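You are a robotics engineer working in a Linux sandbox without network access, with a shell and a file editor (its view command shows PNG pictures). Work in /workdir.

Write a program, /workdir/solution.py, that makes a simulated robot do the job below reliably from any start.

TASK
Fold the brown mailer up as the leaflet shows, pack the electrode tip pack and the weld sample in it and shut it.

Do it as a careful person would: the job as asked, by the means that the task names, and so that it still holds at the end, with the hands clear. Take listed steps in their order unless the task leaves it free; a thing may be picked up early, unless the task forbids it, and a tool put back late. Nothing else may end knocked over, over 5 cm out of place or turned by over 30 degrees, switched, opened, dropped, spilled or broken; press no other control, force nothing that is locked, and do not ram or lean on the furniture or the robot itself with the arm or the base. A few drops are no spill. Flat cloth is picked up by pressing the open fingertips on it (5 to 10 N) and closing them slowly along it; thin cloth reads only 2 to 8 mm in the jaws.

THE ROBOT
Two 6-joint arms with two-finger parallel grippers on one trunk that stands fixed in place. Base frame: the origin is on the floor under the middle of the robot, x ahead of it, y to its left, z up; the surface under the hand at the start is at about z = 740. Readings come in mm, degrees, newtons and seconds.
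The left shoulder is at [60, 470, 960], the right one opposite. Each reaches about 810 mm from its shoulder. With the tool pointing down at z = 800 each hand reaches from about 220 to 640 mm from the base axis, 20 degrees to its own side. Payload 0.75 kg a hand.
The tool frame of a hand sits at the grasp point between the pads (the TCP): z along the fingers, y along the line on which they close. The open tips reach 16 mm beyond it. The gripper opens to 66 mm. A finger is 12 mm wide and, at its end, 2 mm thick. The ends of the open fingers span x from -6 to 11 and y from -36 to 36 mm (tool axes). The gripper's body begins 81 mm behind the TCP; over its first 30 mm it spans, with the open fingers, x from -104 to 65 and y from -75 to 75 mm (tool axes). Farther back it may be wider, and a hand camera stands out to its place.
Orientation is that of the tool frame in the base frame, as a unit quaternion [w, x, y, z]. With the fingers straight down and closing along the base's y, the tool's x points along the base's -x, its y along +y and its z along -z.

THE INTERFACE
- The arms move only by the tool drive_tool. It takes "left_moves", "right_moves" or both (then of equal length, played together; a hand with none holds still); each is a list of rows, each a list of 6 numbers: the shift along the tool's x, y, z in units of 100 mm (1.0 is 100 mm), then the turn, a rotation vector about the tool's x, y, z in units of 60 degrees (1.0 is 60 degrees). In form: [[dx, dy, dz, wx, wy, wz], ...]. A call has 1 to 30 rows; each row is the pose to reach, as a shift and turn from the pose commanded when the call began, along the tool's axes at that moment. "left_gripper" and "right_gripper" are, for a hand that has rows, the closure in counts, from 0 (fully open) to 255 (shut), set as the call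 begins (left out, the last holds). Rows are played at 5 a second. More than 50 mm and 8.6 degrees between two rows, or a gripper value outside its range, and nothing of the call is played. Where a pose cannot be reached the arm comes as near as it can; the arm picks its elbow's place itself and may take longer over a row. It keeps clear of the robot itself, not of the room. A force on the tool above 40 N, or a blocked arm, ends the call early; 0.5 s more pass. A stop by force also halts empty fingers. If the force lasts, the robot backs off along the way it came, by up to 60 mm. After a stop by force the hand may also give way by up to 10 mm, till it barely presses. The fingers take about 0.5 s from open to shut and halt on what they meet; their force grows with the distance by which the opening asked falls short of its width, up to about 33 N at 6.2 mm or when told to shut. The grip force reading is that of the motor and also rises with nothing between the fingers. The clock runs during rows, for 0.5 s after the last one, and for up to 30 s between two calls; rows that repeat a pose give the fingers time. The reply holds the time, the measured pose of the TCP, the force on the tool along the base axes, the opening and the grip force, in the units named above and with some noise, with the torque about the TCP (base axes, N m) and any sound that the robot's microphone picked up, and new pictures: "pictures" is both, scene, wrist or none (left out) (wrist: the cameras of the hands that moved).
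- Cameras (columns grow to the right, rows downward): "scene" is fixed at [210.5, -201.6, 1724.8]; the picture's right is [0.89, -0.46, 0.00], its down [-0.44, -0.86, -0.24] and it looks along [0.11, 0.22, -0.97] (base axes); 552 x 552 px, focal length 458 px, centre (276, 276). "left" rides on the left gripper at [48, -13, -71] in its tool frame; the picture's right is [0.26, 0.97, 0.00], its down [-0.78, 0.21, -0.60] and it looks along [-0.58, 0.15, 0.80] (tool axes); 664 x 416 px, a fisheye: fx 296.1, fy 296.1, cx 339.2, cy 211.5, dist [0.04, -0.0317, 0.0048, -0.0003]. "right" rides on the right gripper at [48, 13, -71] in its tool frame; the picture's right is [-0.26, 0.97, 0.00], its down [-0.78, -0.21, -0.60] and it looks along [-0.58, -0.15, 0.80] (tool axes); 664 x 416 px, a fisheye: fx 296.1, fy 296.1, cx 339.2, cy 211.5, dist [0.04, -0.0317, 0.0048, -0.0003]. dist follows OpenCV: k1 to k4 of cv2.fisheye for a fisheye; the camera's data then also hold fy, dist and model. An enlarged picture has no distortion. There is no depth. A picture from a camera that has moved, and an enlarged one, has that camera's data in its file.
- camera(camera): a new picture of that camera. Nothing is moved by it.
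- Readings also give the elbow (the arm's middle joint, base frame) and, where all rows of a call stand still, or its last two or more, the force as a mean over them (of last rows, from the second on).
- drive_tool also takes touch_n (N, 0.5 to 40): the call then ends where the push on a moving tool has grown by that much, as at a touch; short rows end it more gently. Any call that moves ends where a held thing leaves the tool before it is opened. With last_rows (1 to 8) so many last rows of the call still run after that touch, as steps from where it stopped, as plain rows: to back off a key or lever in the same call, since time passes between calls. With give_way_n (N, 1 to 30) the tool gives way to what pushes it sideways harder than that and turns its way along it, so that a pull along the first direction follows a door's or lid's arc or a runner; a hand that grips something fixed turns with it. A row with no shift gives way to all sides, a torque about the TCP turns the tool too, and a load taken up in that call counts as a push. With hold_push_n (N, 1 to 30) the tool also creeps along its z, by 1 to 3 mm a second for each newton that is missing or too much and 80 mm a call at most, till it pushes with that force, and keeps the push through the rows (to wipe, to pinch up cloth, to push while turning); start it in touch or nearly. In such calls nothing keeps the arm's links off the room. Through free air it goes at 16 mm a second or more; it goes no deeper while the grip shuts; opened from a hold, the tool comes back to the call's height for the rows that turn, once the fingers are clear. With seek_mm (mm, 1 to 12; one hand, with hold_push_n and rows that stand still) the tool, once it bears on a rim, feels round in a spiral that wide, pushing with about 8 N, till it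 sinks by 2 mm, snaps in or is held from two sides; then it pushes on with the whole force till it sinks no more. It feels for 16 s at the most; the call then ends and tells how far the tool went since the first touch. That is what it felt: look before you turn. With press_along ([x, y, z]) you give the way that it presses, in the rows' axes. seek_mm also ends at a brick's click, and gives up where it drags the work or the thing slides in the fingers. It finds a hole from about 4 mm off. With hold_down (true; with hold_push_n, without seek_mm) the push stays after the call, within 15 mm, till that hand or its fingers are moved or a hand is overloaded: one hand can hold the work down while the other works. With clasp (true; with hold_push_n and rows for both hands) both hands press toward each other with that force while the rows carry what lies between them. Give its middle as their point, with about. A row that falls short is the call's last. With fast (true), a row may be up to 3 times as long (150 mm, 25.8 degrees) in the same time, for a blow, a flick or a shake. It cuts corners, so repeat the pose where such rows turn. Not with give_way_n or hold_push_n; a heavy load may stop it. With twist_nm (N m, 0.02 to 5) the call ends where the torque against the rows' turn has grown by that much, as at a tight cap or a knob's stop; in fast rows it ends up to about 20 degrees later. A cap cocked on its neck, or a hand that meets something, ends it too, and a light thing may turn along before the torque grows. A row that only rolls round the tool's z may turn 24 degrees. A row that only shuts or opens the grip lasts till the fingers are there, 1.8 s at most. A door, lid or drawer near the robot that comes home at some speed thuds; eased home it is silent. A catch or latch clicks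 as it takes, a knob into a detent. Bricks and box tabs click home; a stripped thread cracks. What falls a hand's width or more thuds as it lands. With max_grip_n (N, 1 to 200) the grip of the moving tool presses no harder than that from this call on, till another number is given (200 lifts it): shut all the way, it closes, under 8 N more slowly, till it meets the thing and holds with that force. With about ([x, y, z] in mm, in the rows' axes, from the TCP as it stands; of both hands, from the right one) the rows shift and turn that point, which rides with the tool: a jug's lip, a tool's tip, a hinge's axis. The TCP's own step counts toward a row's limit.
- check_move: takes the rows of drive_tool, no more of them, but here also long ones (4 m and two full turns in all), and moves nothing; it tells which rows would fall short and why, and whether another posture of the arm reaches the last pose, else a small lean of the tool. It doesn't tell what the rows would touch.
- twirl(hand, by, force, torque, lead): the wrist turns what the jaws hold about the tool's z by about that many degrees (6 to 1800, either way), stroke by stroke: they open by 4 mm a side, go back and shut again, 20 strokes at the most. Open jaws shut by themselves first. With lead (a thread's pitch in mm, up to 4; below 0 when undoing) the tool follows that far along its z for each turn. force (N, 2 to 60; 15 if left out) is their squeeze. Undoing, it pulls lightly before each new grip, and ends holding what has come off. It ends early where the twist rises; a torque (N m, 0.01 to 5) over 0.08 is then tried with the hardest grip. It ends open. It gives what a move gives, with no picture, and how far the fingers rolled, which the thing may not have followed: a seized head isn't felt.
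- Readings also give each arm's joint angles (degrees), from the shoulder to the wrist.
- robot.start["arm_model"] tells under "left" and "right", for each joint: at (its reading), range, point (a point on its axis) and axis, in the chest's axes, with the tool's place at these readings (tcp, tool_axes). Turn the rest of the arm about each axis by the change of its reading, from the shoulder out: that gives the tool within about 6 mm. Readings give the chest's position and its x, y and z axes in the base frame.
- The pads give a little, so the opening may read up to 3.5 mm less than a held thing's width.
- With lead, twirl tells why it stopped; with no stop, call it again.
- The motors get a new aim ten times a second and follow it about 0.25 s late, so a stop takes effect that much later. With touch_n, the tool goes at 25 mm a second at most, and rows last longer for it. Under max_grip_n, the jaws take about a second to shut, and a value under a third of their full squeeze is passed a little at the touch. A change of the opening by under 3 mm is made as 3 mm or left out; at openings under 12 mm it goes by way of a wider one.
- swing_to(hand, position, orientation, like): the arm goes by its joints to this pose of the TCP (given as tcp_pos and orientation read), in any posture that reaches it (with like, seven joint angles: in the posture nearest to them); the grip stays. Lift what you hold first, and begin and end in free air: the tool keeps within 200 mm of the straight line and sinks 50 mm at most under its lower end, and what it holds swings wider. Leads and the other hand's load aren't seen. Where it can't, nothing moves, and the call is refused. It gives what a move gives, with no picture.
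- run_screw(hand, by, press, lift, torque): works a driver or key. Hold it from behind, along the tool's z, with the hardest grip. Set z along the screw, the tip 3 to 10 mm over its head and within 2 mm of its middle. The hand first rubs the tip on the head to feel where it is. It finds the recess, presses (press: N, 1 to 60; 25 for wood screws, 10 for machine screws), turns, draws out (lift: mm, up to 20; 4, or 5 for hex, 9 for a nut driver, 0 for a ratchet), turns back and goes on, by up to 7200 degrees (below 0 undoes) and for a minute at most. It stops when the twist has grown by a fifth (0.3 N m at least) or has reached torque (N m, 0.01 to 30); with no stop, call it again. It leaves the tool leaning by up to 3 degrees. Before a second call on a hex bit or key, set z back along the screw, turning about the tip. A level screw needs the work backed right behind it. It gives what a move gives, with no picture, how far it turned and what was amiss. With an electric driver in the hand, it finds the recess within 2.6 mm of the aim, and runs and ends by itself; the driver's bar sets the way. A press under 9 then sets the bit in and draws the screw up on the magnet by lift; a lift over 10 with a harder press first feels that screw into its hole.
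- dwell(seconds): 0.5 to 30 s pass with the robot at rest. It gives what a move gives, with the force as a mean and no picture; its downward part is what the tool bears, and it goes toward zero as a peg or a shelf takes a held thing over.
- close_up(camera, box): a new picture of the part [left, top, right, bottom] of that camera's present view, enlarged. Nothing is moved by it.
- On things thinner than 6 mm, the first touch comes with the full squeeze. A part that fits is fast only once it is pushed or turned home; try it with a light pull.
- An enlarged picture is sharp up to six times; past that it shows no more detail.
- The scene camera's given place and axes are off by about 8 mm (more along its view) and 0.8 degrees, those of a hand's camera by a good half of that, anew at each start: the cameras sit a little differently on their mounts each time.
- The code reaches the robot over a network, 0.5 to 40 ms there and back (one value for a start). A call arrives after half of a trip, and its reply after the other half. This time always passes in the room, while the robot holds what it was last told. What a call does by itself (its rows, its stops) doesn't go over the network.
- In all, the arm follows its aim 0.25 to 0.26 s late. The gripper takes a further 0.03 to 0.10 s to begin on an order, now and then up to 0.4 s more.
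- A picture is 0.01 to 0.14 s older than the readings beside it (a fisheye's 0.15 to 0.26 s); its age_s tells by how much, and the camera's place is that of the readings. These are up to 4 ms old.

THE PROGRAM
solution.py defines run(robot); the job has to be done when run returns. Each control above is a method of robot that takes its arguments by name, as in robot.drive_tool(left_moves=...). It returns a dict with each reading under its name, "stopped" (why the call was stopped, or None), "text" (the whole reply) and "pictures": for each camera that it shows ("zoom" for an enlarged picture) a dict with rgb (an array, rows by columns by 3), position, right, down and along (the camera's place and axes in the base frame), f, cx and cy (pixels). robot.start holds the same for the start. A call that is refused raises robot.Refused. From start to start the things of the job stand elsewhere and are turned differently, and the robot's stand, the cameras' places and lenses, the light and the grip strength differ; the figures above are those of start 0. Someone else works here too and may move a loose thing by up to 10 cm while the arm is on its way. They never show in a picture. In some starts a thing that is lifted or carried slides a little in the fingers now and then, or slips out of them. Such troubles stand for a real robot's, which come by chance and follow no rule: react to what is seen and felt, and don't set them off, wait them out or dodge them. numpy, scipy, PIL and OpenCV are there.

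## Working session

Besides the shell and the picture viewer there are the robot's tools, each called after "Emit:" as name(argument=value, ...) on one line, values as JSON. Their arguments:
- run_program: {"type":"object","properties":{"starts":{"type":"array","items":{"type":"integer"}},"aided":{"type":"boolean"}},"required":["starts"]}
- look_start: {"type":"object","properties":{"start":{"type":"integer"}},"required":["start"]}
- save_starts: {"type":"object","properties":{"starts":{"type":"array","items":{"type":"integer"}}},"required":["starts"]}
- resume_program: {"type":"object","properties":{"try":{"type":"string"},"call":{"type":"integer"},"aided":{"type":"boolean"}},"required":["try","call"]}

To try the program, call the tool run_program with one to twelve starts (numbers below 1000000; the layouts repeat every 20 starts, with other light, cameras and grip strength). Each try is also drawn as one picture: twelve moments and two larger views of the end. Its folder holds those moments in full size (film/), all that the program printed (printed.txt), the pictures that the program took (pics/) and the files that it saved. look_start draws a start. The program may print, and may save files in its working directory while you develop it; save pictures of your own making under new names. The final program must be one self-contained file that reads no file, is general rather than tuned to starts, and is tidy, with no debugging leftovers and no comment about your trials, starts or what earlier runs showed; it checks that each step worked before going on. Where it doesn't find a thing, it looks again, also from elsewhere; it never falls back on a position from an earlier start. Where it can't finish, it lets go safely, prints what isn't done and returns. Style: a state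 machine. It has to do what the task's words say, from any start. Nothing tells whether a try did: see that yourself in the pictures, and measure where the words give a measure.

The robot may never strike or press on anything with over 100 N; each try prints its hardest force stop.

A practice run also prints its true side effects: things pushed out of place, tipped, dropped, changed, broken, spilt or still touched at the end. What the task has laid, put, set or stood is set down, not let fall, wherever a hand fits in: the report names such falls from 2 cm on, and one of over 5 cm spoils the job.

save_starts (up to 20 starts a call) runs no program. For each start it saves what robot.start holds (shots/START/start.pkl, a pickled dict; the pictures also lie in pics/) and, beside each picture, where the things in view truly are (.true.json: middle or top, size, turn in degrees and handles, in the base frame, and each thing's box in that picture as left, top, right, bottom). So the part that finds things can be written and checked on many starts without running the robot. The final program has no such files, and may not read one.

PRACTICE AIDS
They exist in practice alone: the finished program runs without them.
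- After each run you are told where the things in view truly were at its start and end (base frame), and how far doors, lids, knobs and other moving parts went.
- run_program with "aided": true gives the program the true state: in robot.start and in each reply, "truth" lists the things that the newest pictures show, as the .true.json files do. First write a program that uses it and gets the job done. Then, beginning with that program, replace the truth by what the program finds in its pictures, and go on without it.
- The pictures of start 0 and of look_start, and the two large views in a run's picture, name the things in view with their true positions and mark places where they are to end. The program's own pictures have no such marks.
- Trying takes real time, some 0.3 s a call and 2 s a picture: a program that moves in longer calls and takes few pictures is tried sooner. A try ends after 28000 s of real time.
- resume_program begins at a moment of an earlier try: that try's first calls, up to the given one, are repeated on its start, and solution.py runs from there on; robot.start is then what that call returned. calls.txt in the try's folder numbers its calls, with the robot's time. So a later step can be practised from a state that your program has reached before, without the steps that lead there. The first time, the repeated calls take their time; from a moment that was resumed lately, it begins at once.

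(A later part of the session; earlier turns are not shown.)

Emit:
run_program(starts=[112,113,114,115,116,117,118,119,120,121,122,123], aided=false)

```text
start 112: the program ran to its end; ended at 854 s after 548 calls; force stops 0; side effects: none; picture: runs/078_start112/film.png
truly, at the start (base frame, mm): brown mailer middle [414.0, -108.0, 741.0], turned -29.0 degrees; electrode tip pack middle [336.0, -269.0, 748.0], turned 140.0 degrees; brown mailer inside top [416.0, -105.0, 743.0], turned -29.0 degrees; weld sample middle [520.0, 236.0, 748.0], turned 34.0 degrees; brown mailer front wall middle [378.0, -174.0, 741.0], turned to 0.0 degrees (shut 90.0, open 0.0); brown mailer right front ear middle [466.0, -222.0, 741.0], turned to -0.0 degrees (shut 90.0, open 0.0); brown mailer left front ear middle [291.0, -125.0, 741.0], turned to -0.0 degrees (shut 90.0, open 0.0); brown mailer right outer wall middle [513.0, -163.0, 741.0], turned to -0.0 degrees (shut 90.0, open 0.0); brown mailer left outer wall middle [316.0, -54.0, 741.0], turned to -0.0 degrees (shut 90.0, open 0.0); brown mailer left lid wing middle [405.0, 67.0, 741.0], turned to 0.0 degrees (shut 90.0, open 0.0); brown mailer right wall top middle [541.0, -179.0, 741.0], turned to -0.0 degrees (shut 90.0, open 0.0); brown mailer left wall top middle [288.0, -38.0, 741.0], turned to -0.0 degrees (shut 90.0, open 0.0); brown mailer back wall middle [451.0, -42.0, 741.0], turned to -0.0 degrees (shut 90.0, open 0.0); brown mailer left back ear middle [363.0, 5.0, 741.0], turned to 0.0 degrees (shut 90.0, open 0.0); brown mailer right inner wall middle [569.0, -194.0, 741.0], turned to -0.0 degrees (shut 90.0, open 0.0); brown mailer right back ear middle [538.0, -92.0, 741.0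], turned to 0.0 degrees (shut 90.0, open 0.0)
truly, at the end (base frame, mm): brown mailer left wall top middle [375.0, 86.0, 800.0], turned to 80.7 degrees (shut 90.0, open 0.0); brown mailer right wall top middle [375.0, -74.0, 800.0], turned to 79.6 degrees (shut 90.0, open 0.0); brown mailer left outer wall middle [375.0, 89.0, 771.0], turned to 89.6 degrees (shut 90.0, open 0.0); brown mailer left inner wall middle [375.0, 82.0, 772.0], turned to 98.4 degrees (shut 90.0, open 0.0); brown mailer right outer wall middle [375.0, -78.0, 771.0], turned to 89.6 degrees (shut 90.0, open 0.0); brown mailer left lid wing middle [377.0, 76.0, 777.0], turned to 93.9 degrees (shut 90.0, open 0.0); brown mailer right inner wall middle [375.0, -71.0, 773.0], turned to 99.6 degrees (shut 90.0, open 0.0); brown mailer right lid wing middle [377.0, -64.0, 777.0], turned to 94.9 degrees (shut 90.0, open 0.0); brown mailer lid middle [375.0, 6.0, 797.0], turned to 91.5 degrees (shut 90.0, open 0.0); brown mailer front wall middle [328.0, 6.0, 770.0], turned to 89.2 degrees (shut 90.0, open 0.0); brown mailer tuck flap middle [331.0, 6.0, 770.0], turned to 88.0 degrees (shut 90.0, open 0.0); brown mailer back wall middle [421.0, 6.0, 771.0], turned to 91.2 degrees (shut 90.0, open 0.0)
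truly, parts that move: brown mailer front wall turns from 90 (shut) to 0 (open) degrees: 0 at the start, 0 to 142.4 on the way, 89.2 at the end; brown mailer right front ear turns from 90 (shut) to 0 (open) degrees: -0 at the start, -17 to 172 on the way, 89.4 at the end; brown mailer left front ear turns from 90 (shut) to 0 (open) degrees: -0 at the start, -17 to 172 on the way, 89.9 at the end; brown mailer right outer wall turns from 90 (shut) to 0 (open) degrees: -0 at the start, -1.3 to 90.6 on the way, 89.6 at the end; brown mailer left outer wall turns from 90 (shut) to 0 (open) degrees: -0 at the start, -0 to 90.6 on the way, 89.6 at the end; brown mailer left lid wing turns from 90 (shut) to 0 (open) degrees: 0 at the start, 0 to 172 on the way, 93.9 at the end; brown mailer right wall top turns from 90 (shut) to 0 (open) degrees: -0 at the start, -0 to 94.8 on the way, 79.6 at the end; brown mailer left wall top turns from 90 (shut) to 0 (open) degrees: -0 at the start, -1.4 to 99.1 on the way, 80.7 at the end
calibrate the cameras
put the weld sample aside
put the electrode tip pack aside
see the mailer
turn the blank sideways
see the mailer
raise the front wall
see the mailer
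raise the back wall
see the mailer
turn the front to the robot
see the mailer
fold the left ears
see the mailer
fold the right ears
see the mailer
lock the right side wall
see the mailer
lock the left side wall
see the mailer
fold the left wing
see the mailer
fold the right wing
see the mailer
fold the tuck flap
see the mailer
pack the electrode tip pack
see the mailer
pack the weld sample
see the mailer
shut the lid
see the mailer
done: the mailer is folded, packed and shut

start 113: the program ran to its end; ended at 844 s after 537 calls; force stops 0; side effects: none; picture: runs/078_start113/film.png
truly, at the start (base frame, mm): brown mailer middle [366.0, 210.0, 741.0], turned -146.0 degrees; electrode tip pack middle [414.0, -87.0, 748.0], turned -7.0 degrees; brown mailer inside top [368.0, 207.0, 743.0], turned -146.0 degrees; weld sample middle [418.0, 428.0, 748.0], turned -150.0 degrees; brown mailer right back ear middle [324.0, 93.0, 741.0], turned to 0.0 degrees (shut 90.0, open 0.0); brown mailer right lid wing middle [372.0, 35.0, 741.0], turned to 0.0 degrees (shut 90.0, open 0.0); brown mailer right inner wall middle [220.0, 112.0, 741.0], turned to -0.0 degrees (shut 90.0, open 0.0); brown mailer right wall top middle [246.0, 129.0, 741.0], turned to -0.0 degrees (shut 90.0, open 0.0); brown mailer right outer wall middle [272.0, 147.0, 741.0], turned to -0.0 degrees (shut 90.0, open 0.0); brown mailer lid middle [449.0, 87.0, 741.0], turned to -0.0 degrees (shut 90.0, open 0.0); brown mailer back wall middle [408.0, 148.0, 741.0], turned to -0.0 degrees (shut 90.0, open 0.0); brown mailer tuck flap middle [489.0, 28.0, 741.0], turned to -0.0 degrees (shut 90.0, open 0.0); brown mailer right front ear middle [241.0, 216.0, 741.0], turned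 to -0.0 degrees (shut 90.0, open 0.0); brown mailer front wall middle [323.0, 273.0, 741.0], turned to 0.0 degrees (shut 90.0, open 0.0); brown mailer left front ear middle [407.0, 328.0, 741.0], turned to -0.0 degrees (shut 90.0, open 0.0); brown mailer left outer wall middle [459.0, 273.0, 741.0], turned to -0.0 degrees (shut 90.0, open 0.0)
truly, at the end (base frame, mm): brown mailer right wall top middle [373.0, -80.0, 800.0], turned to 79.1 degrees (shut 90.0, open 0.0); brown mailer left wall top middle [373.0, 80.0, 800.0], turned to 81.3 degrees (shut 90.0, open 0.0); brown mailer right outer wall middle [373.0, -84.0, 771.0], turned to 89.6 degrees (shut 90.0, open 0.0); brown mailer left outer wall middle [373.0, 83.0, 771.0], turned to 89.6 degrees (shut 90.0, open 0.0); brown mailer right inner wall middle [373.0, -77.0, 773.0], turned to 100.1 degrees (shut 90.0, open 0.0); brown mailer left inner wall middle [373.0, 76.0, 772.0], turned to 97.9 degrees (shut 90.0, open 0.0); brown mailer left lid wing middle [375.0, 70.0, 777.0], turned to 94.5 degrees (shut 90.0, open 0.0); brown mailer lid middle [373.0, 0.0, 797.0], turned to 91.5 degrees (shut 90.0, open 0.0); brown mailer tuck flap middle [329.0, 0.0, 770.0], turned to 88.0 degrees (shut 90.0, open 0.0); brown mailer front wall middle [326.0, 0.0, 770.0], turned to 89.2 degrees (shut 90.0, open 0.0); brown mailer back wall middle [419.0, 0.0, 771.0], turned to 91.2 degrees (shut 90.0, open 0.0)
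truly, parts that move: brown mailer right back ear turns from 90 (shut) to 0 (open) degrees: 0 at the start, -27.8 to 172 on the way, 89.4 at the end; brown mailer right lid wing turns from 90 (shut) to 0 (open) degrees: 0 at the start, 0 to 172 on the way, 94 at the end; brown mailer right inner wall turns from 90 (shut) to 0 (open) degrees: -0 at the start, -0.6 to 110.9 on the way, 100.1 at the end; brown mailer right wall top turns from 90 (shut) to 0 (open) degrees: -0 at the start, -1.3 to 91.3 on the way, 79.1 at the end; brown mailer right outer wall turns from 90 (shut) to 0 (open) degrees: -0 at the start, -0 to 90.6 on the way, 89.6 at the end; brown mailer lid turns from 90 (shut) to 0 (open) degrees: -0 at the start, -72.1 to 91.5 on the way, 91.5 at the end; brown mailer back wall turns from 90 (shut) to 0 (open) degrees: -0 at the start, -0 to 148.3 on the way, 91.2 at the end; brown mailer tuck flap turns from 90 (shut) to 0 (open) degrees: -0 at the start, -0 to 116.2 on the way, 88 at the end
calibrate the cameras
put the weld sample aside
put the electrode tip pack aside
see the mailer
turn the blank sideways
see the mailer
raise the front wall
see the mailer
raise the back wall
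see the mailer
turn the front to the robot
see the mailer
fold the left ears
see the mailer
fold the right ears
see the mailer
lock the right side wall
see the mailer
lock the left side wall
see the mailer
fold the left wing
see the mailer
fold the right wing
see the mailer
fold the tuck flap
see the mailer
pack the electrode tip pack
see the mailer
pack the weld sample
see the mailer
shut the lid
see the mailer
done: the mailer is folded, packed and shut

start 114: the program ran to its end; ended at 835 s after 537 calls; force stops 0; side effects: none; picture: runs/078_start114/film.png
truly, at the start (base frame, mm): brown mailer middle [361.0, -31.0, 741.0], turned -24.0 degrees; electrode tip pack middle [344.0, -313.0, 748.0], turned -14.0 degrees; brown mailer inside top [362.0, -27.0, 743.0], turned -24.0 degrees; weld sample middle [493.0, 258.0, 748.0], turned -154.0 degrees; brown mailer left back ear middle [300.0, 78.0, 741.0], turned to 0.0 degrees (shut 90.0, open 0.0); brown mailer left lid wing middle [338.0, 144.0, 741.0], turned to 0.0 degrees (shut 90.0, open 0.0); brown mailer back wall middle [392.0, 38.0, 741.0], turned to -0.0 degrees (shut 90.0, open 0.0); brown mailer lid middle [423.0, 105.0, 741.0], turned to -0.0 degrees (shut 90.0, open 0.0); brown mailer left outer wall middle [258.0, 16.0, 741.0], turned to -0.0 degrees (shut 90.0, open 0.0); brown mailer left wall top middle [229.0, 29.0, 741.0], turned to -0.0 degrees (shut 90.0, open 0.0); brown mailer tuck flap middle [452.0, 169.0, 741.0], turned to -0.0 degrees (shut 90.0, open 0.0); brown mailer left inner wall middle [200.0, 42.0, 741.0], turned to -0.0 degrees (shut 90.0, open 0.0); brown mailer left front ear middle [239.0, -56.0, 741.0], turned to -0.0 degrees (shut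 90.0, open 0.0); brown mailer front wall middle [330.0, -99.0, 741.0], turned to 0.0 degrees (shut 90.0, open 0.0); brown mailer right lid wing middle [507.0, 67.0, 741.0], turned to 0.0 degrees (shut 90.0, open 0.0); brown mailer right back ear middle [482.0, -5.0, 741.0], turned to 0.0 degrees (shut 90.0, open 0.0)
truly, at the end (base frame, mm): brown mailer middle [380.0, 4.0, 741.0], turned -89.0 degrees; brown mailer left wall top middle [379.0, 84.0, 800.0], turned to 80.9 degrees (shut 90.0, open 0.0); brown mailer right wall top middle [381.0, -76.0, 800.0], turned to 80.4 degrees (shut 90.0, open 0.0); brown mailer left outer wall middle [379.0, 88.0, 771.0], turned to 89.6 degrees (shut 90.0, open 0.0); brown mailer right outer wall middle [381.0, -79.0, 771.0], turned to 89.6 degrees (shut 90.0, open 0.0); brown mailer left inner wall middle [379.0, 81.0, 772.0], turned to 98.3 degrees (shut 90.0, open 0.0); brown mailer left lid wing middle [381.0, 75.0, 777.0], turned to 94.1 degrees (shut 90.0, open 0.0); brown mailer right inner wall middle [381.0, -72.0, 772.0], turned to 98.8 degrees (shut 90.0, open 0.0); brown mailer lid middle [381.0, 4.0, 797.0], turned to 91.5 degrees (shut 90.0, open 0.0); brown mailer tuck flap middle [336.0, 4.0, 770.0], turned to 88.0 degrees (shut 90.0, open 0.0); brown mailer front wall middle [333.0, 4.0, 770.0], turned to 89.2 degrees (shut 90.0, open 0.0); brown mailer back wall middle [426.0, 5.0, 771.0], turned to 91.2 degrees (shut 90.0, open 0.0)
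truly, parts that move: brown mailer left back ear turns from 90 (shut) to 0 (open) degrees: 0 at the start, -31.8 to 172 on the way, 90 at the end; brown mailer left lid wing turns from 90 (shut) to 0 (open) degrees: 0 at the start, 0 to 172 on the way, 94.1 at the end; brown mailer back wall turns from 90 (shut) to 0 (open) degrees: -0 at the start, -0 to 149.1 on the way, 91.2 at the end; brown mailer lid turns from 90 (shut) to 0 (open) degrees: -0 at the start, -71.3 to 91.5 on the way, 91.5 at the end; brown mailer left outer wall turns from 90 (shut) to 0 (open) degrees: -0 at the start, -0 to 90.6 on the way, 89.6 at the end; brown mailer left wall top turns from 90 (shut) to 0 (open) degrees: -0 at the start, -1.3 to 99.2 on the way, 80.9 at the end; brown mailer tuck flap turns from 90 (shut) to 0 (open) degrees: -0 at the start, -0 to 111.5 on the way, 88 at the end; brown mailer left inner wall turns from 90 (shut) to 0 (open) degrees: -0 at the start, -0.4 to 110.6 on the way, 98.3 at the end
calibrate the cameras
put the weld sample aside
put the electrode tip pack aside
see the mailer
turn the blank sideways
see the mailer
raise the front wall
see the mailer
raise the back wall
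see the mailer
turn the front to the robot
see the mailer
fold the left ears
see the mailer
fold the right ears
see the mailer
lock the right side wall
see the mailer
lock the left side wall
see the mailer
fold the left wing
see the mailer
fold the right wing
see the mailer
fold the tuck flap
see the mailer
pack the electrode tip pack
see the mailer
pack the weld sample
see the mailer
shut the lid
see the mailer
done: the mailer is folded, packed and shut

start 115: the program ran to its end; ended at 843 s after 544 calls; force stops 0; side effects: none; picture: runs/078_start115/film.png
truly, at the start (base frame, mm): brown mailer middle [380.0, -81.0, 741.0], turned -122.0 degrees; electrode tip pack middle [370.0, -326.0, 748.0], turned 176.0 degrees; brown mailer inside top [384.0, -83.0, 743.0], turned -122.0 degrees; weld sample middle [338.0, 205.0, 748.0], turned 117.0 degrees; brown mailer left front ear middle [370.0, 43.0, 741.0], turned to -0.0 degrees (shut 90.0, open 0.0); brown mailer front wall middle [316.0, -41.0, 741.0], turned to 0.0 degrees (shut 90.0, open 0.0); brown mailer left outer wall middle [439.0, 15.0, 741.0], turned to -0.0 degrees (shut 90.0, open 0.0); brown mailer left wall top middle [457.0, 42.0, 741.0], turned to -0.0 degrees (shut 90.0, open 0.0); brown mailer left inner wall middle [473.0, 69.0, 741.0], turned to -0.0 degrees (shut 90.0, open 0.0); brown mailer left back ear middle [496.0, -35.0, 741.0], turned to 0.0 degrees (shut 90.0, open 0.0); brown mailer right back ear middle [390.0, -205.0, 741.0], turned to 0.0 degrees (shut 90.0, open 0.0); brown mailer right inner wall middle [287.0, -231.0, 741.0], turned to -0.0 degrees (shut 90.0, open 0.0); brown mailer back wall middle [445.0, -121.0, 741.0], turned to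 -0.0 degrees (shut 90.0, open 0.0); brown mailer right front ear middle [265.0, -127.0, 741.0], turned to -0.0 degrees (shut 90.0, open 0.0); brown mailer right lid wing middle [458.0, -238.0, 741.0], turned to 0.0 degrees (shut 90.0, open 0.0); brown mailer right wall top middle [304.0, -204.0, 741.0], turned to -0.0 degrees (shut 90.0, open 0.0)
truly, at the end (base frame, mm): brown mailer left wall top middle [378.0, 86.0, 800.0], turned to 81.6 degrees (shut 90.0, open 0.0); brown mailer right wall top middle [382.0, -74.0, 800.0], turned to 78.8 degrees (shut 90.0, open 0.0); brown mailer left outer wall middle [378.0, 90.0, 771.0], turned to 89.6 degrees (shut 90.0, open 0.0); brown mailer left inner wall middle [378.0, 82.0, 772.0], turned to 97.6 degrees (shut 90.0, open 0.0); brown mailer right outer wall middle [382.0, -77.0, 771.0], turned to 89.6 degrees (shut 90.0, open 0.0); brown mailer left lid wing middle [380.0, 76.0, 777.0], turned to 95.1 degrees (shut 90.0, open 0.0); brown mailer right inner wall middle [382.0, -70.0, 773.0], turned to 100.4 degrees (shut 90.0, open 0.0); brown mailer right lid wing middle [383.0, -64.0, 777.0], turned to 94.5 degrees (shut 90.0, open 0.0); brown mailer lid middle [380.0, 6.0, 797.0], turned to 91.5 degrees (shut 90.0, open 0.0); brown mailer front wall middle [333.0, 5.0, 770.0], turned to 89.2 degrees (shut 90.0, open 0.0); brown mailer tuck flap middle [336.0, 5.0, 770.0], turned to 88.0 degrees (shut 90.0, open 0.0); brown mailer back wall middle [426.0, 7.0, 771.0], turned to 91.2 degrees (shut 90.0, open 0.0)
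truly, parts that move: brown mailer left front ear turns from 90 (shut) to 0 (open) degrees: -0 at the start, -13.5 to 172 on the way, 89.4 at the end; brown mailer front wall turns from 90 (shut) to 0 (open) degrees: 0 at the start, 0 to 141.3 on the way, 89.2 at the end; brown mailer left outer wall turns from 90 (shut) to 0 (open) degrees: -0 at the start, -1.2 to 90.6 on the way, 89.6 at the end; brown mailer left wall top turns from 90 (shut) to 0 (open) degrees: -0 at the start, -0.2 to 99.1 on the way, 81.6 at the end; brown mailer left inner wall turns from 90 (shut) to 0 (open) degrees: -0 at the start, -0 to 109.8 on the way, 97.6 at the end; brown mailer left back ear turns from 90 (shut) to 0 (open) degrees: 0 at the start, -25.9 to 172 on the way, 89.4 at the end; brown mailer right back ear turns from 90 (shut) to 0 (open) degrees: 0 at the start, -25.9 to 172 on the way, 89.4 at the end; brown mailer right inner wall turns from 90 (shut) to 0 (open) degrees: -0 at the start, -0.6 to 111.4 on the way, 100.4 at the end
calibrate the cameras
put the weld sample aside
put the electrode tip pack aside
see the mailer
turn the blank sideways
see the mailer
raise the front wall
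see the mailer
raise the back wall
see the mailer
turn the front to the robot
see the mailer
fold the left ears
see the mailer
fold the right ears
see the mailer
lock the right side wall
see the mailer
lock the left side wall
see the mailer
fold the left wing
see the mailer
fold the right wing
see the mailer
fold the tuck flap
see the mailer
pack the electrode tip pack
see the mailer
pack the weld sample
see the mailer
shut the lid
see the mailer
done: the mailer is folded, packed and shut

start 116: the program ran to its end; ended at 841 s after 541 calls; force stops 0; side effects: none; picture: runs/078_start116/film.png
truly, at the start (base frame, mm): brown mailer middle [330.0, 90.0, 741.0], turned -170.0 degrees; electrode tip pack middle [297.0, -230.0, 748.0], turned -178.0 degrees; brown mailer inside top [330.0, 86.0, 743.0], turned -170.0 degrees; weld sample middle [362.0, 414.0, 748.0], turned 175.0 degrees; brown mailer left front ear middle [415.0, 180.0, 741.0], turned to -0.0 degrees (shut 90.0, open 0.0); brown mailer front wall middle [317.0, 164.0, 741.0], turned to 0.0 degrees (shut 90.0, open 0.0); brown mailer right lid wing middle [264.0, -73.0, 741.0], turned to 0.0 degrees (shut 90.0, open 0.0); brown mailer right back ear middle [244.0, -1.0, 741.0], turned to 0.0 degrees (shut 90.0, open 0.0); brown mailer lid middle [356.0, -58.0, 741.0], turned to -0.0 degrees (shut 90.0, open 0.0); brown mailer back wall middle [343.0, 15.0, 741.0], turned to -0.0 degrees (shut 90.0, open 0.0); brown mailer tuck flap middle [368.0, -127.0, 741.0], turned to -0.0 degrees (shut 90.0, open 0.0); brown mailer right outer wall middle [219.0, 70.0, 741.0], turned to -0.0 degrees (shut 90.0, open 0.0); brown mailer left outer wall middle [440.0, 109.0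, 741.0], turned to -0.0 degrees (shut 90.0, open 0.0); brown mailer right front ear middle [218.0, 145.0, 741.0], turned to -0.0 degrees (shut 90.0, open 0.0); brown mailer right wall top middle [187.0, 65.0, 741.0], turned to -0.0 degrees (shut 90.0, open 0.0); brown mailer left wall top middle [472.0, 115.0, 741.0], turned to -0.0 degrees (shut 90.0, open 0.0)
truly, at the end (base frame, mm): brown mailer middle [381.0, 5.0, 741.0], turned -90.0 degrees; brown mailer left wall top middle [382.0, 85.0, 800.0], turned to 80.9 degrees (shut 90.0, open 0.0); brown mailer right wall top middle [381.0, -75.0, 800.0], turned to 79.4 degrees (shut 90.0, open 0.0); brown mailer left outer wall middle [382.0, 89.0, 771.0], turned to 89.6 degrees (shut 90.0, open 0.0); brown mailer left inner wall middle [382.0, 81.0, 772.0], turned to 98.3 degrees (shut 90.0, open 0.0); brown mailer left lid wing middle [383.0, 76.0, 777.0], turned to 93.9 degrees (shut 90.0, open 0.0); brown mailer right outer wall middle [381.0, -78.0, 771.0], turned to 89.6 degrees (shut 90.0, open 0.0); brown mailer right inner wall middle [381.0, -71.0, 773.0], turned to 99.8 degrees (shut 90.0, open 0.0); brown mailer right lid wing middle [382.0, -65.0, 777.0], turned to 94.8 degrees (shut 90.0, open 0.0); brown mailer lid middle [382.0, 5.0, 797.0], turned to 91.5 degrees (shut 90.0, open 0.0); brown mailer front wall middle [334.0, 5.0, 770.0], turned to 89.2 degrees (shut 90.0, open 0.0); brown mailer tuck flap middle [337.0, 5.0, 770.0], turned to 88.0 degrees (shut 90.0, open 0.0); brown mailer back wall middle [427.0, 5.0, 771.0], turned to 91.2 degrees (shut 90.0, open 0.0)
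truly, parts that move: brown mailer left front ear turns from 90 (shut) to 0 (open) degrees: -0 at the start, -16.1 to 172 on the way, 89.4 at the end; brown mailer front wall turns from 90 (shut) to 0 (open) degrees: 0 at the start, 0 to 142.2 on the way, 89.2 at the end; brown mailer right lid wing turns from 90 (shut) to 0 (open) degrees: 0 at the start, 0 to 172 on the way, 94.8 at the end; brown mailer right back ear turns from 90 (shut) to 0 (open) degrees: 0 at the start, -30.4 to 172 on the way, 89.4 at the end; brown mailer lid turns from 90 (shut) to 0 (open) degrees: -0 at the start, -71.4 to 91.5 on the way, 91.5 at the end; brown mailer back wall turns from 90 (shut) to 0 (open) degrees: -0 at the start, -0 to 148.8 on the way, 91.2 at the end; brown mailer tuck flap turns from 90 (shut) to 0 (open) degrees: -0 at the start, -0 to 113.9 on the way, 88 at the end; brown mailer right outer wall turns from 90 (shut) to 0 (open) degrees: -0 at the start, -0 to 90.6 on the way, 89.6 at the end
calibrate the cameras
put the weld sample aside
put the electrode tip pack aside
see the mailer
turn the blank sideways
see the mailer
raise the front wall
see the mailer
raise the back wall
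see the mailer
turn the front to the robot
see the mailer
fold the left ears
see the mailer
fold the right ears
see the mailer
lock the right side wall
see the mailer
lock the left side wall
see the mailer
fold the left wing
see the mailer
fold the right wing
see the mailer
fold the tuck flap
see the mailer
pack the electrode tip pack
see the mailer
pack the weld sample
see the mailer
shut the lid
see the mailer
done: the mailer is folded, packed and shut

start 117: the program ran to its end; ended at 904 s after 575 calls; force stops 1, the hardest at 40 N; side effects: none; picture: runs/078_start117/film.png
truly, at the start (base frame, mm): brown mailer middle [346.0, -14.0, 741.0], turned 38.0 degrees; electrode tip pack middle [290.0, -347.0, 748.0], turned 172.0 degrees; brown mailer inside top [344.0, -11.0, 743.0], turned 38.0 degrees; weld sample middle [359.0, 239.0, 748.0], turned -53.0 degrees; brown mailer left front ear middle [314.0, -134.0, 741.0], turned to -0.0 degrees (shut 90.0, open 0.0); brown mailer front wall middle [393.0, -73.0, 741.0], turned to 0.0 degrees (shut 90.0, open 0.0); brown mailer back wall middle [300.0, 46.0, 741.0], turned to -0.0 degrees (shut 90.0, open 0.0); brown mailer left outer wall middle [258.0, -83.0, 741.0], turned to -0.0 degrees (shut 90.0, open 0.0); brown mailer lid middle [254.0, 104.0, 741.0], turned to -0.0 degrees (shut 90.0, open 0.0); brown mailer left wall top middle [233.0, -103.0, 741.0], turned to -0.0 degrees (shut 90.0, open 0.0); brown mailer left inner wall middle [208.0, -123.0, 741.0], turned to -0.0 degrees (shut 90.0, open 0.0); brown mailer left back ear middle [222.0, -18.0, 741.0], turned to 0.0 degrees (shut 90.0, open 0.0); brown mailer left lid wing middle [181.0, 46.0, 741.0], turned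 to 0.0 degrees (shut 90.0, open 0.0); brown mailer right back ear middle [379.0, 106.0, 741.0], turned to 0.0 degrees (shut 90.0, open 0.0); brown mailer right lid wing middle [327.0, 161.0, 741.0], turned to 0.0 degrees (shut 90.0, open 0.0); brown mailer tuck flap middle [211.0, 159.0, 741.0], turned to -0.0 degrees (shut 90.0, open 0.0)
truly, at the end (base frame, mm): brown mailer middle [381.0, 3.0, 741.0], turned -89.0 degrees; brown mailer left wall top middle [379.0, 83.0, 800.0], turned to 81.1 degrees (shut 90.0, open 0.0); brown mailer right wall top middle [382.0, -77.0, 800.0], turned to 79.0 degrees (shut 90.0, open 0.0); brown mailer left outer wall middle [379.0, 87.0, 771.0], turned to 89.6 degrees (shut 90.0, open 0.0); brown mailer right outer wall middle [382.0, -80.0, 771.0], turned to 89.6 degrees (shut 90.0, open 0.0); brown mailer left inner wall middle [379.0, 80.0, 772.0], turned to 98.1 degrees (shut 90.0, open 0.0); brown mailer right inner wall middle [382.0, -73.0, 773.0], turned to 100.1 degrees (shut 90.0, open 0.0); brown mailer left lid wing middle [381.0, 74.0, 777.0], turned to 94.3 degrees (shut 90.0, open 0.0); brown mailer right lid wing middle [384.0, -67.0, 777.0], turned to 95.1 degrees (shut 90.0, open 0.0); brown mailer lid middle [381.0, 3.0, 797.0], turned to 91.5 degrees (shut 90.0, open 0.0); brown mailer front wall middle [334.0, 2.0, 770.0], turned to 89.2 degrees (shut 90.0, open 0.0); brown mailer tuck flap middle [337.0, 2.0, 770.0], turned to 88.0 degrees (shut 90.0, open 0.0); brown mailer back wall middle [427.0, 4.0, 771.0], turned to 91.2 degrees (shut 90.0, open 0.0)
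truly, parts that move: brown mailer left front ear turns from 90 (shut) to 0 (open) degrees: -0 at the start, -9.1 to 172 on the way, 89.4 at the end; brown mailer front wall turns from 90 (shut) to 0 (open) degrees: 0 at the start, 0 to 139.2 on the way, 89.2 at the end; brown mailer back wall turns from 90 (shut) to 0 (open) degrees: -0 at the start, -0 to 148.9 on the way, 91.2 at the end; brown mailer left outer wall turns from 90 (shut) to 0 (open) degrees: -0 at the start, -0 to 90.6 on the way, 89.6 at the end; brown mailer lid turns from 90 (shut) to 0 (open) degrees: -0 at the start, -68 to 91.5 on the way, 91.5 at the end; brown mailer left wall top turns from 90 (shut) to 0 (open) degrees: -0 at the start, -0.4 to 99.2 on the way, 81.1 at the end; brown mailer left inner wall turns from 90 (shut) to 0 (open) degrees: -0 at the start, -0.1 to 110.7 on the way, 98.1 at the end; brown mailer left back ear turns from 90 (shut) to 0 (open) degrees: 0 at the start, -30.8 to 172 on the way, 89.4 at the end
calibrate the cameras
put the weld sample aside
put the electrode tip pack aside
see the mailer
turn the blank sideways
see the mailer
raise the front wall
see the mailer
raise the back wall
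see the mailer
turn the front to the robot
see the mailer
fold the left ears
see the mailer
fold the right ears
see the mailer
lock the right side wall
trying to lock the right side wall: a move was cut short: stopped in row 3 (right hand): the force on the tool passed its limit at 40 N (the readings are from after the stop); the commanded pose is now the measured one
see the mailer
lock the right side wall
see the mailer
lock the left side wall
see the mailer
fold the left wing
see the mailer
fold the right wing
see the mailer
fold the tuck flap
see the mailer
pack the electrode tip pack
see the mailer
pack the weld sample
see the mailer
shut the lid
see the mailer
done: the mailer is folded, packed and shut

start 118: the program ran to its end; ended at 876 s after 563 calls; force stops 0; side effects: none; picture: runs/078_start118/film.png
truly, at the start (base frame, mm): brown mailer middle [366.0, 131.0, 741.0], turned -77.0 degrees; electrode tip pack middle [379.0, -223.0, 748.0], turned 161.0 degrees; brown mailer inside top [370.0, 132.0, 743.0], turned -77.0 degrees; weld sample middle [496.0, 355.0, 748.0], turned -111.0 degrees; brown mailer right inner wall middle [407.0, -41.0, 741.0], turned to -0.0 degrees (shut 90.0, open 0.0); brown mailer right wall top middle [399.0, -10.0, 741.0], turned to -0.0 degrees (shut 90.0, open 0.0); brown mailer right front ear middle [317.0, 17.0, 741.0], turned to -0.0 degrees (shut 90.0, open 0.0); brown mailer right outer wall middle [392.0, 21.0, 741.0], turned to -0.0 degrees (shut 90.0, open 0.0); brown mailer right back ear middle [461.0, 50.0, 741.0], turned to 0.0 degrees (shut 90.0, open 0.0); brown mailer front wall middle [293.0, 114.0, 741.0], turned to 0.0 degrees (shut 90.0, open 0.0); brown mailer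 left outer wall middle [340.0, 240.0, 741.0], turned to -0.0 degrees (shut 90.0, open 0.0); brown mailer left wall top middle [333.0, 272.0, 741.0], turned to -0.0 degrees (shut 90.0, open 0.0); brown mailer left back ear middle [415.0, 245.0, 741.0], turned to 0.0 degrees (shut 90.0, open 0.0); brown mailer left front ear middle [271.0, 211.0, 741.0], turned to -0.0 degrees (shut 90.0, open 0.0); brown mailer left inner wall middle [326.0, 302.0, 741.0], turned to -0.0 degrees (shut 90.0, open 0.0); brown mailer back wall middle [440.0, 148.0, 741.0], turned to -0.0 degrees (shut 90.0, open 0.0)
truly, at the end (base frame, mm): brown mailer middle [373.0, 4.0, 741.0], turned -90.0 degrees; brown mailer left wall top middle [374.0, 84.0, 800.0], turned to 81.7 degrees (shut 90.0, open 0.0); brown mailer right wall top middle [373.0, -76.0, 800.0], turned to 80.6 degrees (shut 90.0, open 0.0); brown mailer left outer wall middle [374.0, 87.0, 771.0], turned to 89.6 degrees (shut 90.0, open 0.0); brown mailer left inner wall middle [374.0, 80.0, 772.0], turned to 97.6 degrees (shut 90.0, open 0.0); brown mailer right outer wall middle [373.0, -80.0, 771.0], turned to 89.6 degrees (shut 90.0, open 0.0); brown mailer left lid wing middle [376.0, 75.0, 777.0], turned to 93.8 degrees (shut 90.0, open 0.0); brown mailer right inner wall middle [373.0, -72.0, 772.0], turned to 98.6 degrees (shut 90.0, open 0.0); brown mailer right lid wing middle [375.0, -67.0, 777.0], turned to 93.8 degrees (shut 90.0, open 0.0); brown mailer lid middle [374.0, 4.0, 797.0], turned to 91.5 degrees (shut 90.0, open 0.0); brown mailer front wall middle [327.0, 4.0, 770.0], turned to 89.2 degrees (shut 90.0, open 0.0); brown mailer tuck flap middle [330.0, 4.0, 770.0], turned to 88.0 degrees (shut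 90.0, open 0.0); brown mailer back wall middle [419.0, 4.0, 771.0], turned to 91.2 degrees (shut 90.0, open 0.0)
truly, parts that move: brown mailer right inner wall turns from 90 (shut) to 0 (open) degrees: -0 at the start, -0 to 111.1 on the way, 98.6 at the end; brown mailer right wall top turns from 90 (shut) to 0 (open) degrees: -0 at the start, -0 to 96.5 on the way, 80.6 at the end; brown mailer right front ear turns from 90 (shut) to 0 (open) degrees: -0 at the start, -14.4 to 172 on the way, 89.4 at the end; brown mailer right outer wall turns from 90 (shut) to 0 (open) degrees: -0 at the start, -2 to 90.6 on the way, 89.6 at the end; brown mailer right back ear turns from 90 (shut) to 0 (open) degrees: 0 at the start, -31.9 to 172 on the way, 89.4 at the end; brown mailer front wall turns from 90 (shut) to 0 (open) degrees: 0 at the start, 0 to 141.7 on the way, 89.2 at the end; brown mailer left outer wall turns from 90 (shut) to 0 (open) degrees: -0 at the start, -0 to 90.6 on the way, 89.6 at the end; brown mailer left wall top turns from 90 (shut) to 0 (open) degrees: -0 at the start, -0.9 to 99.2 on the way, 81.7 at the end
calibrate the cameras
put the weld sample aside
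put the electrode tip pack aside
see the mailer
turn the blank sideways
see the mailer
turn the blank sideways
see the mailer
raise the front wall
see the mailer
raise the back wall
see the mailer
turn the front to the robot
see the mailer
fold the left ears
see the mailer
fold the right ears
see the mailer
lock the right side wall
see the mailer
lock the left side wall
see the mailer
fold the left wing
see the mailer
fold the right wing
see the mailer
fold the tuck flap
see the mailer
pack the electrode tip pack
see the mailer
pack the weld sample
see the mailer
shut the lid
see the mailer
done: the mailer is folded, packed and shut

start 119: the program ran to its end; ended at 868 s after 564 calls; force stops 0; side effects: none; picture: runs/078_start119/film.png
truly, at the start (base frame, mm): brown mailer middle [380.0, 157.0, 741.0], turned -113.0 degrees; electrode tip pack middle [461.0, -301.0, 748.0], turned -13.0 degrees; brown mailer inside top [384.0, 156.0, 743.0], turned -113.0 degrees; weld sample middle [371.0, 424.0, 748.0], turned 120.0 degrees; brown mailer left wall top middle [436.0, 291.0, 741.0], turned to -0.0 degrees (shut 90.0, open 0.0); brown mailer left inner wall middle [449.0, 320.0, 741.0], turned to -0.0 degrees (shut 90.0, open 0.0); brown mailer right inner wall middle [312.0, -5.0, 741.0], turned to -0.0 degrees (shut 90.0, open 0.0); brown mailer left front ear middle [351.0, 278.0, 741.0], turned to -0.0 degrees (shut 90.0, open 0.0); brown mailer left outer wall middle [424.0, 261.0, 741.0], turned to -0.0 degrees (shut 90.0, open 0.0); brown mailer right wall top middle [324.0, 24.0, 741.0], turned to -0.0 degrees (shut 90.0, open 0.0); brown mailer right outer wall middle [337.0, 53.0, 741.0], turned to -0.0 degrees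 (shut 90.0, open 0.0); brown mailer right front ear middle [274.0, 94.0, 741.0], turned to -0.0 degrees (shut 90.0, open 0.0); brown mailer left back ear middle [487.0, 221.0, 741.0], turned to 0.0 degrees (shut 90.0, open 0.0); brown mailer right back ear middle [410.0, 36.0, 741.0], turned to 0.0 degrees (shut 90.0, open 0.0); brown mailer front wall middle [311.0, 186.0, 741.0], turned to 0.0 degrees (shut 90.0, open 0.0); brown mailer back wall middle [450.0, 128.0, 741.0], turned to -0.0 degrees (shut 90.0, open 0.0)
truly, at the end (base frame, mm): brown mailer middle [380.0, 1.0, 741.0], turned -89.0 degrees; brown mailer left wall top middle [379.0, 81.0, 800.0], turned to 83.1 degrees (shut 90.0, open 0.0); brown mailer right wall top middle [381.0, -80.0, 800.0], turned to 79.9 degrees (shut 90.0, open 0.0); brown mailer left outer wall middle [379.0, 84.0, 771.0], turned to 89.6 degrees (shut 90.0, open 0.0); brown mailer right outer wall middle [382.0, -83.0, 771.0], turned to 89.6 degrees (shut 90.0, open 0.0); brown mailer left inner wall middle [379.0, 77.0, 772.0], turned to 96.2 degrees (shut 90.0, open 0.0); brown mailer right inner wall middle [381.0, -76.0, 773.0], turned to 99.3 degrees (shut 90.0, open 0.0); brown mailer left lid wing middle [381.0, 71.0, 777.0], turned to 95.1 degrees (shut 90.0, open 0.0); brown mailer right lid wing middle [383.0, -70.0, 777.0], turned to 94.8 degrees (shut 90.0, open 0.0); brown mailer lid middle [381.0, 1.0, 797.0], turned to 91.5 degrees (shut 90.0, open 0.0); brown mailer tuck flap middle [336.0, 0.0, 770.0], turned to 88.0 degrees (shut 90.0, open 0.0); brown mailer front wall middle [333.0, 0.0, 770.0], turned to 89.2 degrees (shut 90.0, open 0.0); brown mailer back wall middle [426.0, 1.0, 771.0], turned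 to 91.2 degrees (shut 90.0, open 0.0)
truly, parts that move: brown mailer left wall top turns from 90 (shut) to 0 (open) degrees: -0 at the start, -0.1 to 99.1 on the way, 83.1 at the end; brown mailer left inner wall turns from 90 (shut) to 0 (open) degrees: -0 at the start, -0 to 110.2 on the way, 96.2 at the end; brown mailer right inner wall turns from 90 (shut) to 0 (open) degrees: -0 at the start, -0.5 to 109.6 on the way, 99.3 at the end; brown mailer left front ear turns from 90 (shut) to 0 (open) degrees: -0 at the start, -12.2 to 172 on the way, 89.9 at the end; brown mailer left outer wall turns from 90 (shut) to 0 (open) degrees: -0 at the start, -1.8 to 90.6 on the way, 89.6 at the end; brown mailer right wall top turns from 90 (shut) to 0 (open) degrees: -0 at the start, -1.3 to 93.5 on the way, 79.9 at the end; brown mailer right outer wall turns from 90 (shut) to 0 (open) degrees: -0 at the start, -1.1 to 90.6 on the way, 89.6 at the end; brown mailer right front ear turns from 90 (shut) to 0 (open) degrees: -0 at the start, -12.2 to 172 on the way, 89.4 at the end
calibrate the cameras
put the weld sample aside
trying to put the weld sample aside: the jaws do not hold the weld sample
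put the weld sample aside
put the electrode tip pack aside
see the mailer
turn the blank sideways
see the mailer
raise the front wall
see the mailer
raise the back wall
see the mailer
turn the front to the robot
see the mailer
fold the left ears
see the mailer
fold the right ears
see the mailer
lock the right side wall
see the mailer
lock the left side wall
see the mailer
fold the left wing
see the mailer
fold the right wing
see the mailer
fold the tuck flap
see the mailer
pack the electrode tip pack
see the mailer
pack the weld sample
see the mailer
shut the lid
see the mailer
done: the mailer is folded, packed and shut

start 120: the program ran to its end; ended at 850 s after 547 calls; force stops 0; side effects: none; picture: runs/078_start120/film.png
truly, at the start (base frame, mm): brown mailer middle [438.0, 52.0, 741.0], turned -159.0 degrees; electrode tip pack middle [382.0, -266.0, 748.0], turned -143.0 degrees; brown mailer inside top [440.0, 48.0, 743.0], turned -159.0 degrees; weld sample middle [363.0, 298.0, 748.0], turned -150.0 degrees; brown mailer left front ear middle [506.0, 156.0, 741.0], turned to -0.0 degrees (shut 90.0, open 0.0); brown mailer front wall middle [412.0, 122.0, 741.0], turned to 0.0 degrees (shut 90.0, open 0.0); brown mailer left outer wall middle [543.0, 92.0, 741.0], turned to -0.0 degrees (shut 90.0, open 0.0); brown mailer left wall top middle [574.0, 103.0, 741.0], turned to -0.0 degrees (shut 90.0, open 0.0); brown mailer right front ear middle [318.0, 86.0, 741.0], turned to -0.0 degrees (shut 90.0, open 0.0); brown mailer left inner wall middle [603.0, 114.0, 741.0], turned to -0.0 degrees (shut 90.0, open 0.0); brown mailer right inner wall middle [273.0, -11.0, 741.0], turned to -0.0 degrees (shut 90.0, open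 0.0); brown mailer right wall top middle [303.0, 1.0, 741.0], turned to -0.0 degrees (shut 90.0, open 0.0); brown mailer right back ear middle [371.0, -53.0, 741.0], turned to 0.0 degrees (shut 90.0, open 0.0); brown mailer right outer wall middle [333.0, 12.0, 741.0], turned to -0.0 degrees (shut 90.0, open 0.0); brown mailer right lid wing middle [404.0, -121.0, 741.0], turned to 0.0 degrees (shut 90.0, open 0.0); brown mailer left back ear middle [558.0, 18.0, 741.0], turned to 0.0 degrees (shut 90.0, open 0.0)
truly, at the end (base frame, mm): brown mailer right wall top middle [380.0, -83.0, 800.0], turned to 79.1 degrees (shut 90.0, open 0.0); brown mailer left wall top middle [382.0, 77.0, 800.0], turned to 81.3 degrees (shut 90.0, open 0.0); brown mailer right outer wall middle [380.0, -87.0, 771.0], turned to 89.6 degrees (shut 90.0, open 0.0); brown mailer left outer wall middle [382.0, 80.0, 771.0], turned to 89.6 degrees (shut 90.0, open 0.0); brown mailer right inner wall middle [380.0, -80.0, 773.0], turned to 100.1 degrees (shut 90.0, open 0.0); brown mailer left inner wall middle [382.0, 73.0, 772.0], turned to 97.9 degrees (shut 90.0, open 0.0); brown mailer right lid wing middle [382.0, -73.0, 777.0], turned to 95.2 degrees (shut 90.0, open 0.0); brown mailer left lid wing middle [384.0, 67.0, 777.0], turned to 94.0 degrees (shut 90.0, open 0.0); brown mailer lid middle [382.0, -3.0, 797.0], turned to 91.5 degrees (shut 90.0, open 0.0); brown mailer tuck flap middle [337.0, -3.0, 770.0], turned to 88.0 degrees (shut 90.0, open 0.0); brown mailer front wall middle [334.0, -3.0, 770.0], turned to 89.2 degrees (shut 90.0, open 0.0); brown mailer back wall middle [427.0, -4.0, 771.0], turned to 91.2 degrees (shut 90.0, open 0.0)
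truly, parts that move: brown mailer left front ear turns from 90 (shut) to 0 (open) degrees: -0 at the start, -10.9 to 172 on the way, 89.9 at the end; brown mailer front wall turns from 90 (shut) to 0 (open) degrees: 0 at the start, -0.1 to 140 on the way, 89.2 at the end; brown mailer left outer wall turns from 90 (shut) to 0 (open) degrees: -0 at the start, -1.4 to 90.5 on the way, 89.6 at the end; brown mailer left wall top turns from 90 (shut) to 0 (open) degrees: -0 at the start, -0 to 99.3 on the way, 81.3 at the end; brown mailer right front ear turns from 90 (shut) to 0 (open) degrees: -0 at the start, -10.9 to 172 on the way, 89.4 at the end; brown mailer left inner wall turns from 90 (shut) to 0 (open) degrees: -0 at the start, -0 to 110.2 on the way, 97.9 at the end; brown mailer right inner wall turns from 90 (shut) to 0 (open) degrees: -0 at the start, -0.5 to 111.2 on the way, 100.1 at the end; brown mailer right wall top turns from 90 (shut) to 0 (open) degrees: -0 at the start, -0.4 to 96 on the way, 79.1 at the end
calibrate the cameras
put the weld sample aside
put the electrode tip pack aside
see the mailer
turn the blank sideways
see the mailer
raise the front wall
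see the mailer
raise the back wall
see the mailer
turn the front to the robot
see the mailer
fold the left ears
see the mailer
fold the right ears
see the mailer
lock the right side wall
see the mailer
lock the left side wall
see the mailer
fold the left wing
see the mailer
fold the right wing
see the mailer
fold the tuck flap
see the mailer
pack the electrode tip pack
see the mailer
pack the weld sample
see the mailer
shut the lid
see the mailer
done: the mailer is folded, packed and shut

start 121: the program ran to its end; ended at 882 s after 576 calls; force stops 0; side effects: none; picture: runs/078_start121/film.png
truly, at the start (base frame, mm): brown mailer middle [335.0, -42.0, 741.0], turned -93.0 degrees; electrode tip pack middle [312.0, -290.0, 748.0], turned -22.0 degrees; brown mailer inside top [339.0, -42.0, 743.0], turned -93.0 degrees; weld sample middle [484.0, 195.0, 748.0], turned 118.0 degrees; brown mailer left outer wall middle [340.0, 71.0, 741.0], turned to -0.0 degrees (shut 90.0, open 0.0); brown mailer left wall top middle [342.0, 103.0, 741.0], turned to -0.0 degrees (shut 90.0, open 0.0); brown mailer left inner wall middle [343.0, 134.0, 741.0], turned to -0.0 degrees (shut 90.0, open 0.0); brown mailer left back ear middle [414.0, 55.0, 741.0], turned to 0.0 degrees (shut 90.0, open 0.0); brown mailer right inner wall middle [327.0, -218.0, 741.0], turned to -0.0 degrees (shut 90.0, open 0.0); brown mailer left front ear middle [266.0, 61.0, 741.0], turned to -0.0 degrees (shut 90.0, open 0.0); brown mailer right wall top middle [328.0, -187.0, 741.0], turned to -0.0 degrees (shut 90.0, open 0.0); brown mailer right back ear middle [404.0, -145.0, 741.0], turned to 0.0 degrees (shut 90.0, open 0.0); brown mailer right outer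 wall middle [330.0, -154.0, 741.0], turned to -0.0 degrees (shut 90.0, open 0.0); brown mailer right lid wing middle [480.0, -142.0, 741.0], turned to 0.0 degrees (shut 90.0, open 0.0); brown mailer back wall middle [411.0, -45.0, 741.0], turned to -0.0 degrees (shut 90.0, open 0.0); brown mailer front wall middle [260.0, -38.0, 741.0], turned to 0.0 degrees (shut 90.0, open 0.0)
truly, at the end (base frame, mm): brown mailer left wall top middle [381.0, 87.0, 800.0], turned to 80.8 degrees (shut 90.0, open 0.0); brown mailer right wall top middle [383.0, -74.0, 800.0], turned to 79.9 degrees (shut 90.0, open 0.0); brown mailer left outer wall middle [381.0, 90.0, 771.0], turned to 89.6 degrees (shut 90.0, open 0.0); brown mailer left inner wall middle [381.0, 83.0, 772.0], turned to 98.4 degrees (shut 90.0, open 0.0); brown mailer left lid wing middle [383.0, 77.0, 777.0], turned to 93.8 degrees (shut 90.0, open 0.0); brown mailer right outer wall middle [383.0, -77.0, 771.0], turned to 89.6 degrees (shut 90.0, open 0.0); brown mailer right inner wall middle [383.0, -70.0, 773.0], turned to 99.3 degrees (shut 90.0, open 0.0); brown mailer lid middle [382.0, 7.0, 797.0], turned to 91.5 degrees (shut 90.0, open 0.0); brown mailer tuck flap middle [338.0, 6.0, 770.0], turned to 88.0 degrees (shut 90.0, open 0.0); brown mailer front wall middle [335.0, 6.0, 770.0], turned to 89.2 degrees (shut 90.0, open 0.0); brown mailer back wall middle [428.0, 7.0, 771.0], turned to 91.2 degrees (shut 90.0, open 0.0)
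truly, parts that move: brown mailer left outer wall turns from 90 (shut) to 0 (open) degrees: -0 at the start, -0 to 90.6 on the way, 89.6 at the end; brown mailer left wall top turns from 90 (shut) to 0 (open) degrees: -0 at the start, -0.4 to 99.2 on the way, 80.8 at the end; brown mailer left inner wall turns from 90 (shut) to 0 (open) degrees: -0 at the start, -0.2 to 110.3 on the way, 98.4 at the end; brown mailer left back ear turns from 90 (shut) to 0 (open) degrees: 0 at the start, -28.5 to 172 on the way, 89.9 at the end; brown mailer right inner wall turns from 90 (shut) to 0 (open) degrees: -0 at the start, -0 to 110.3 on the way, 99.3 at the end; brown mailer left front ear turns from 90 (shut) to 0 (open) degrees: -0 at the start, -20.7 to 172 on the way, 89.8 at the end; brown mailer right wall top turns from 90 (shut) to 0 (open) degrees: -0 at the start, -0.1 to 95.7 on the way, 79.9 at the end; brown mailer right back ear turns from 90 (shut) to 0 (open) degrees: 0 at the start, -28.5 to 172 on the way, 89.4 at the end
calibrate the cameras
put the weld sample aside
put the electrode tip pack aside
see the mailer
turn the blank sideways
see the mailer
raise the front wall
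see the mailer
raise the back wall
see the mailer
turn the front to the robot
see the mailer
fold the left ears
see the mailer
fold the right ears
see the mailer
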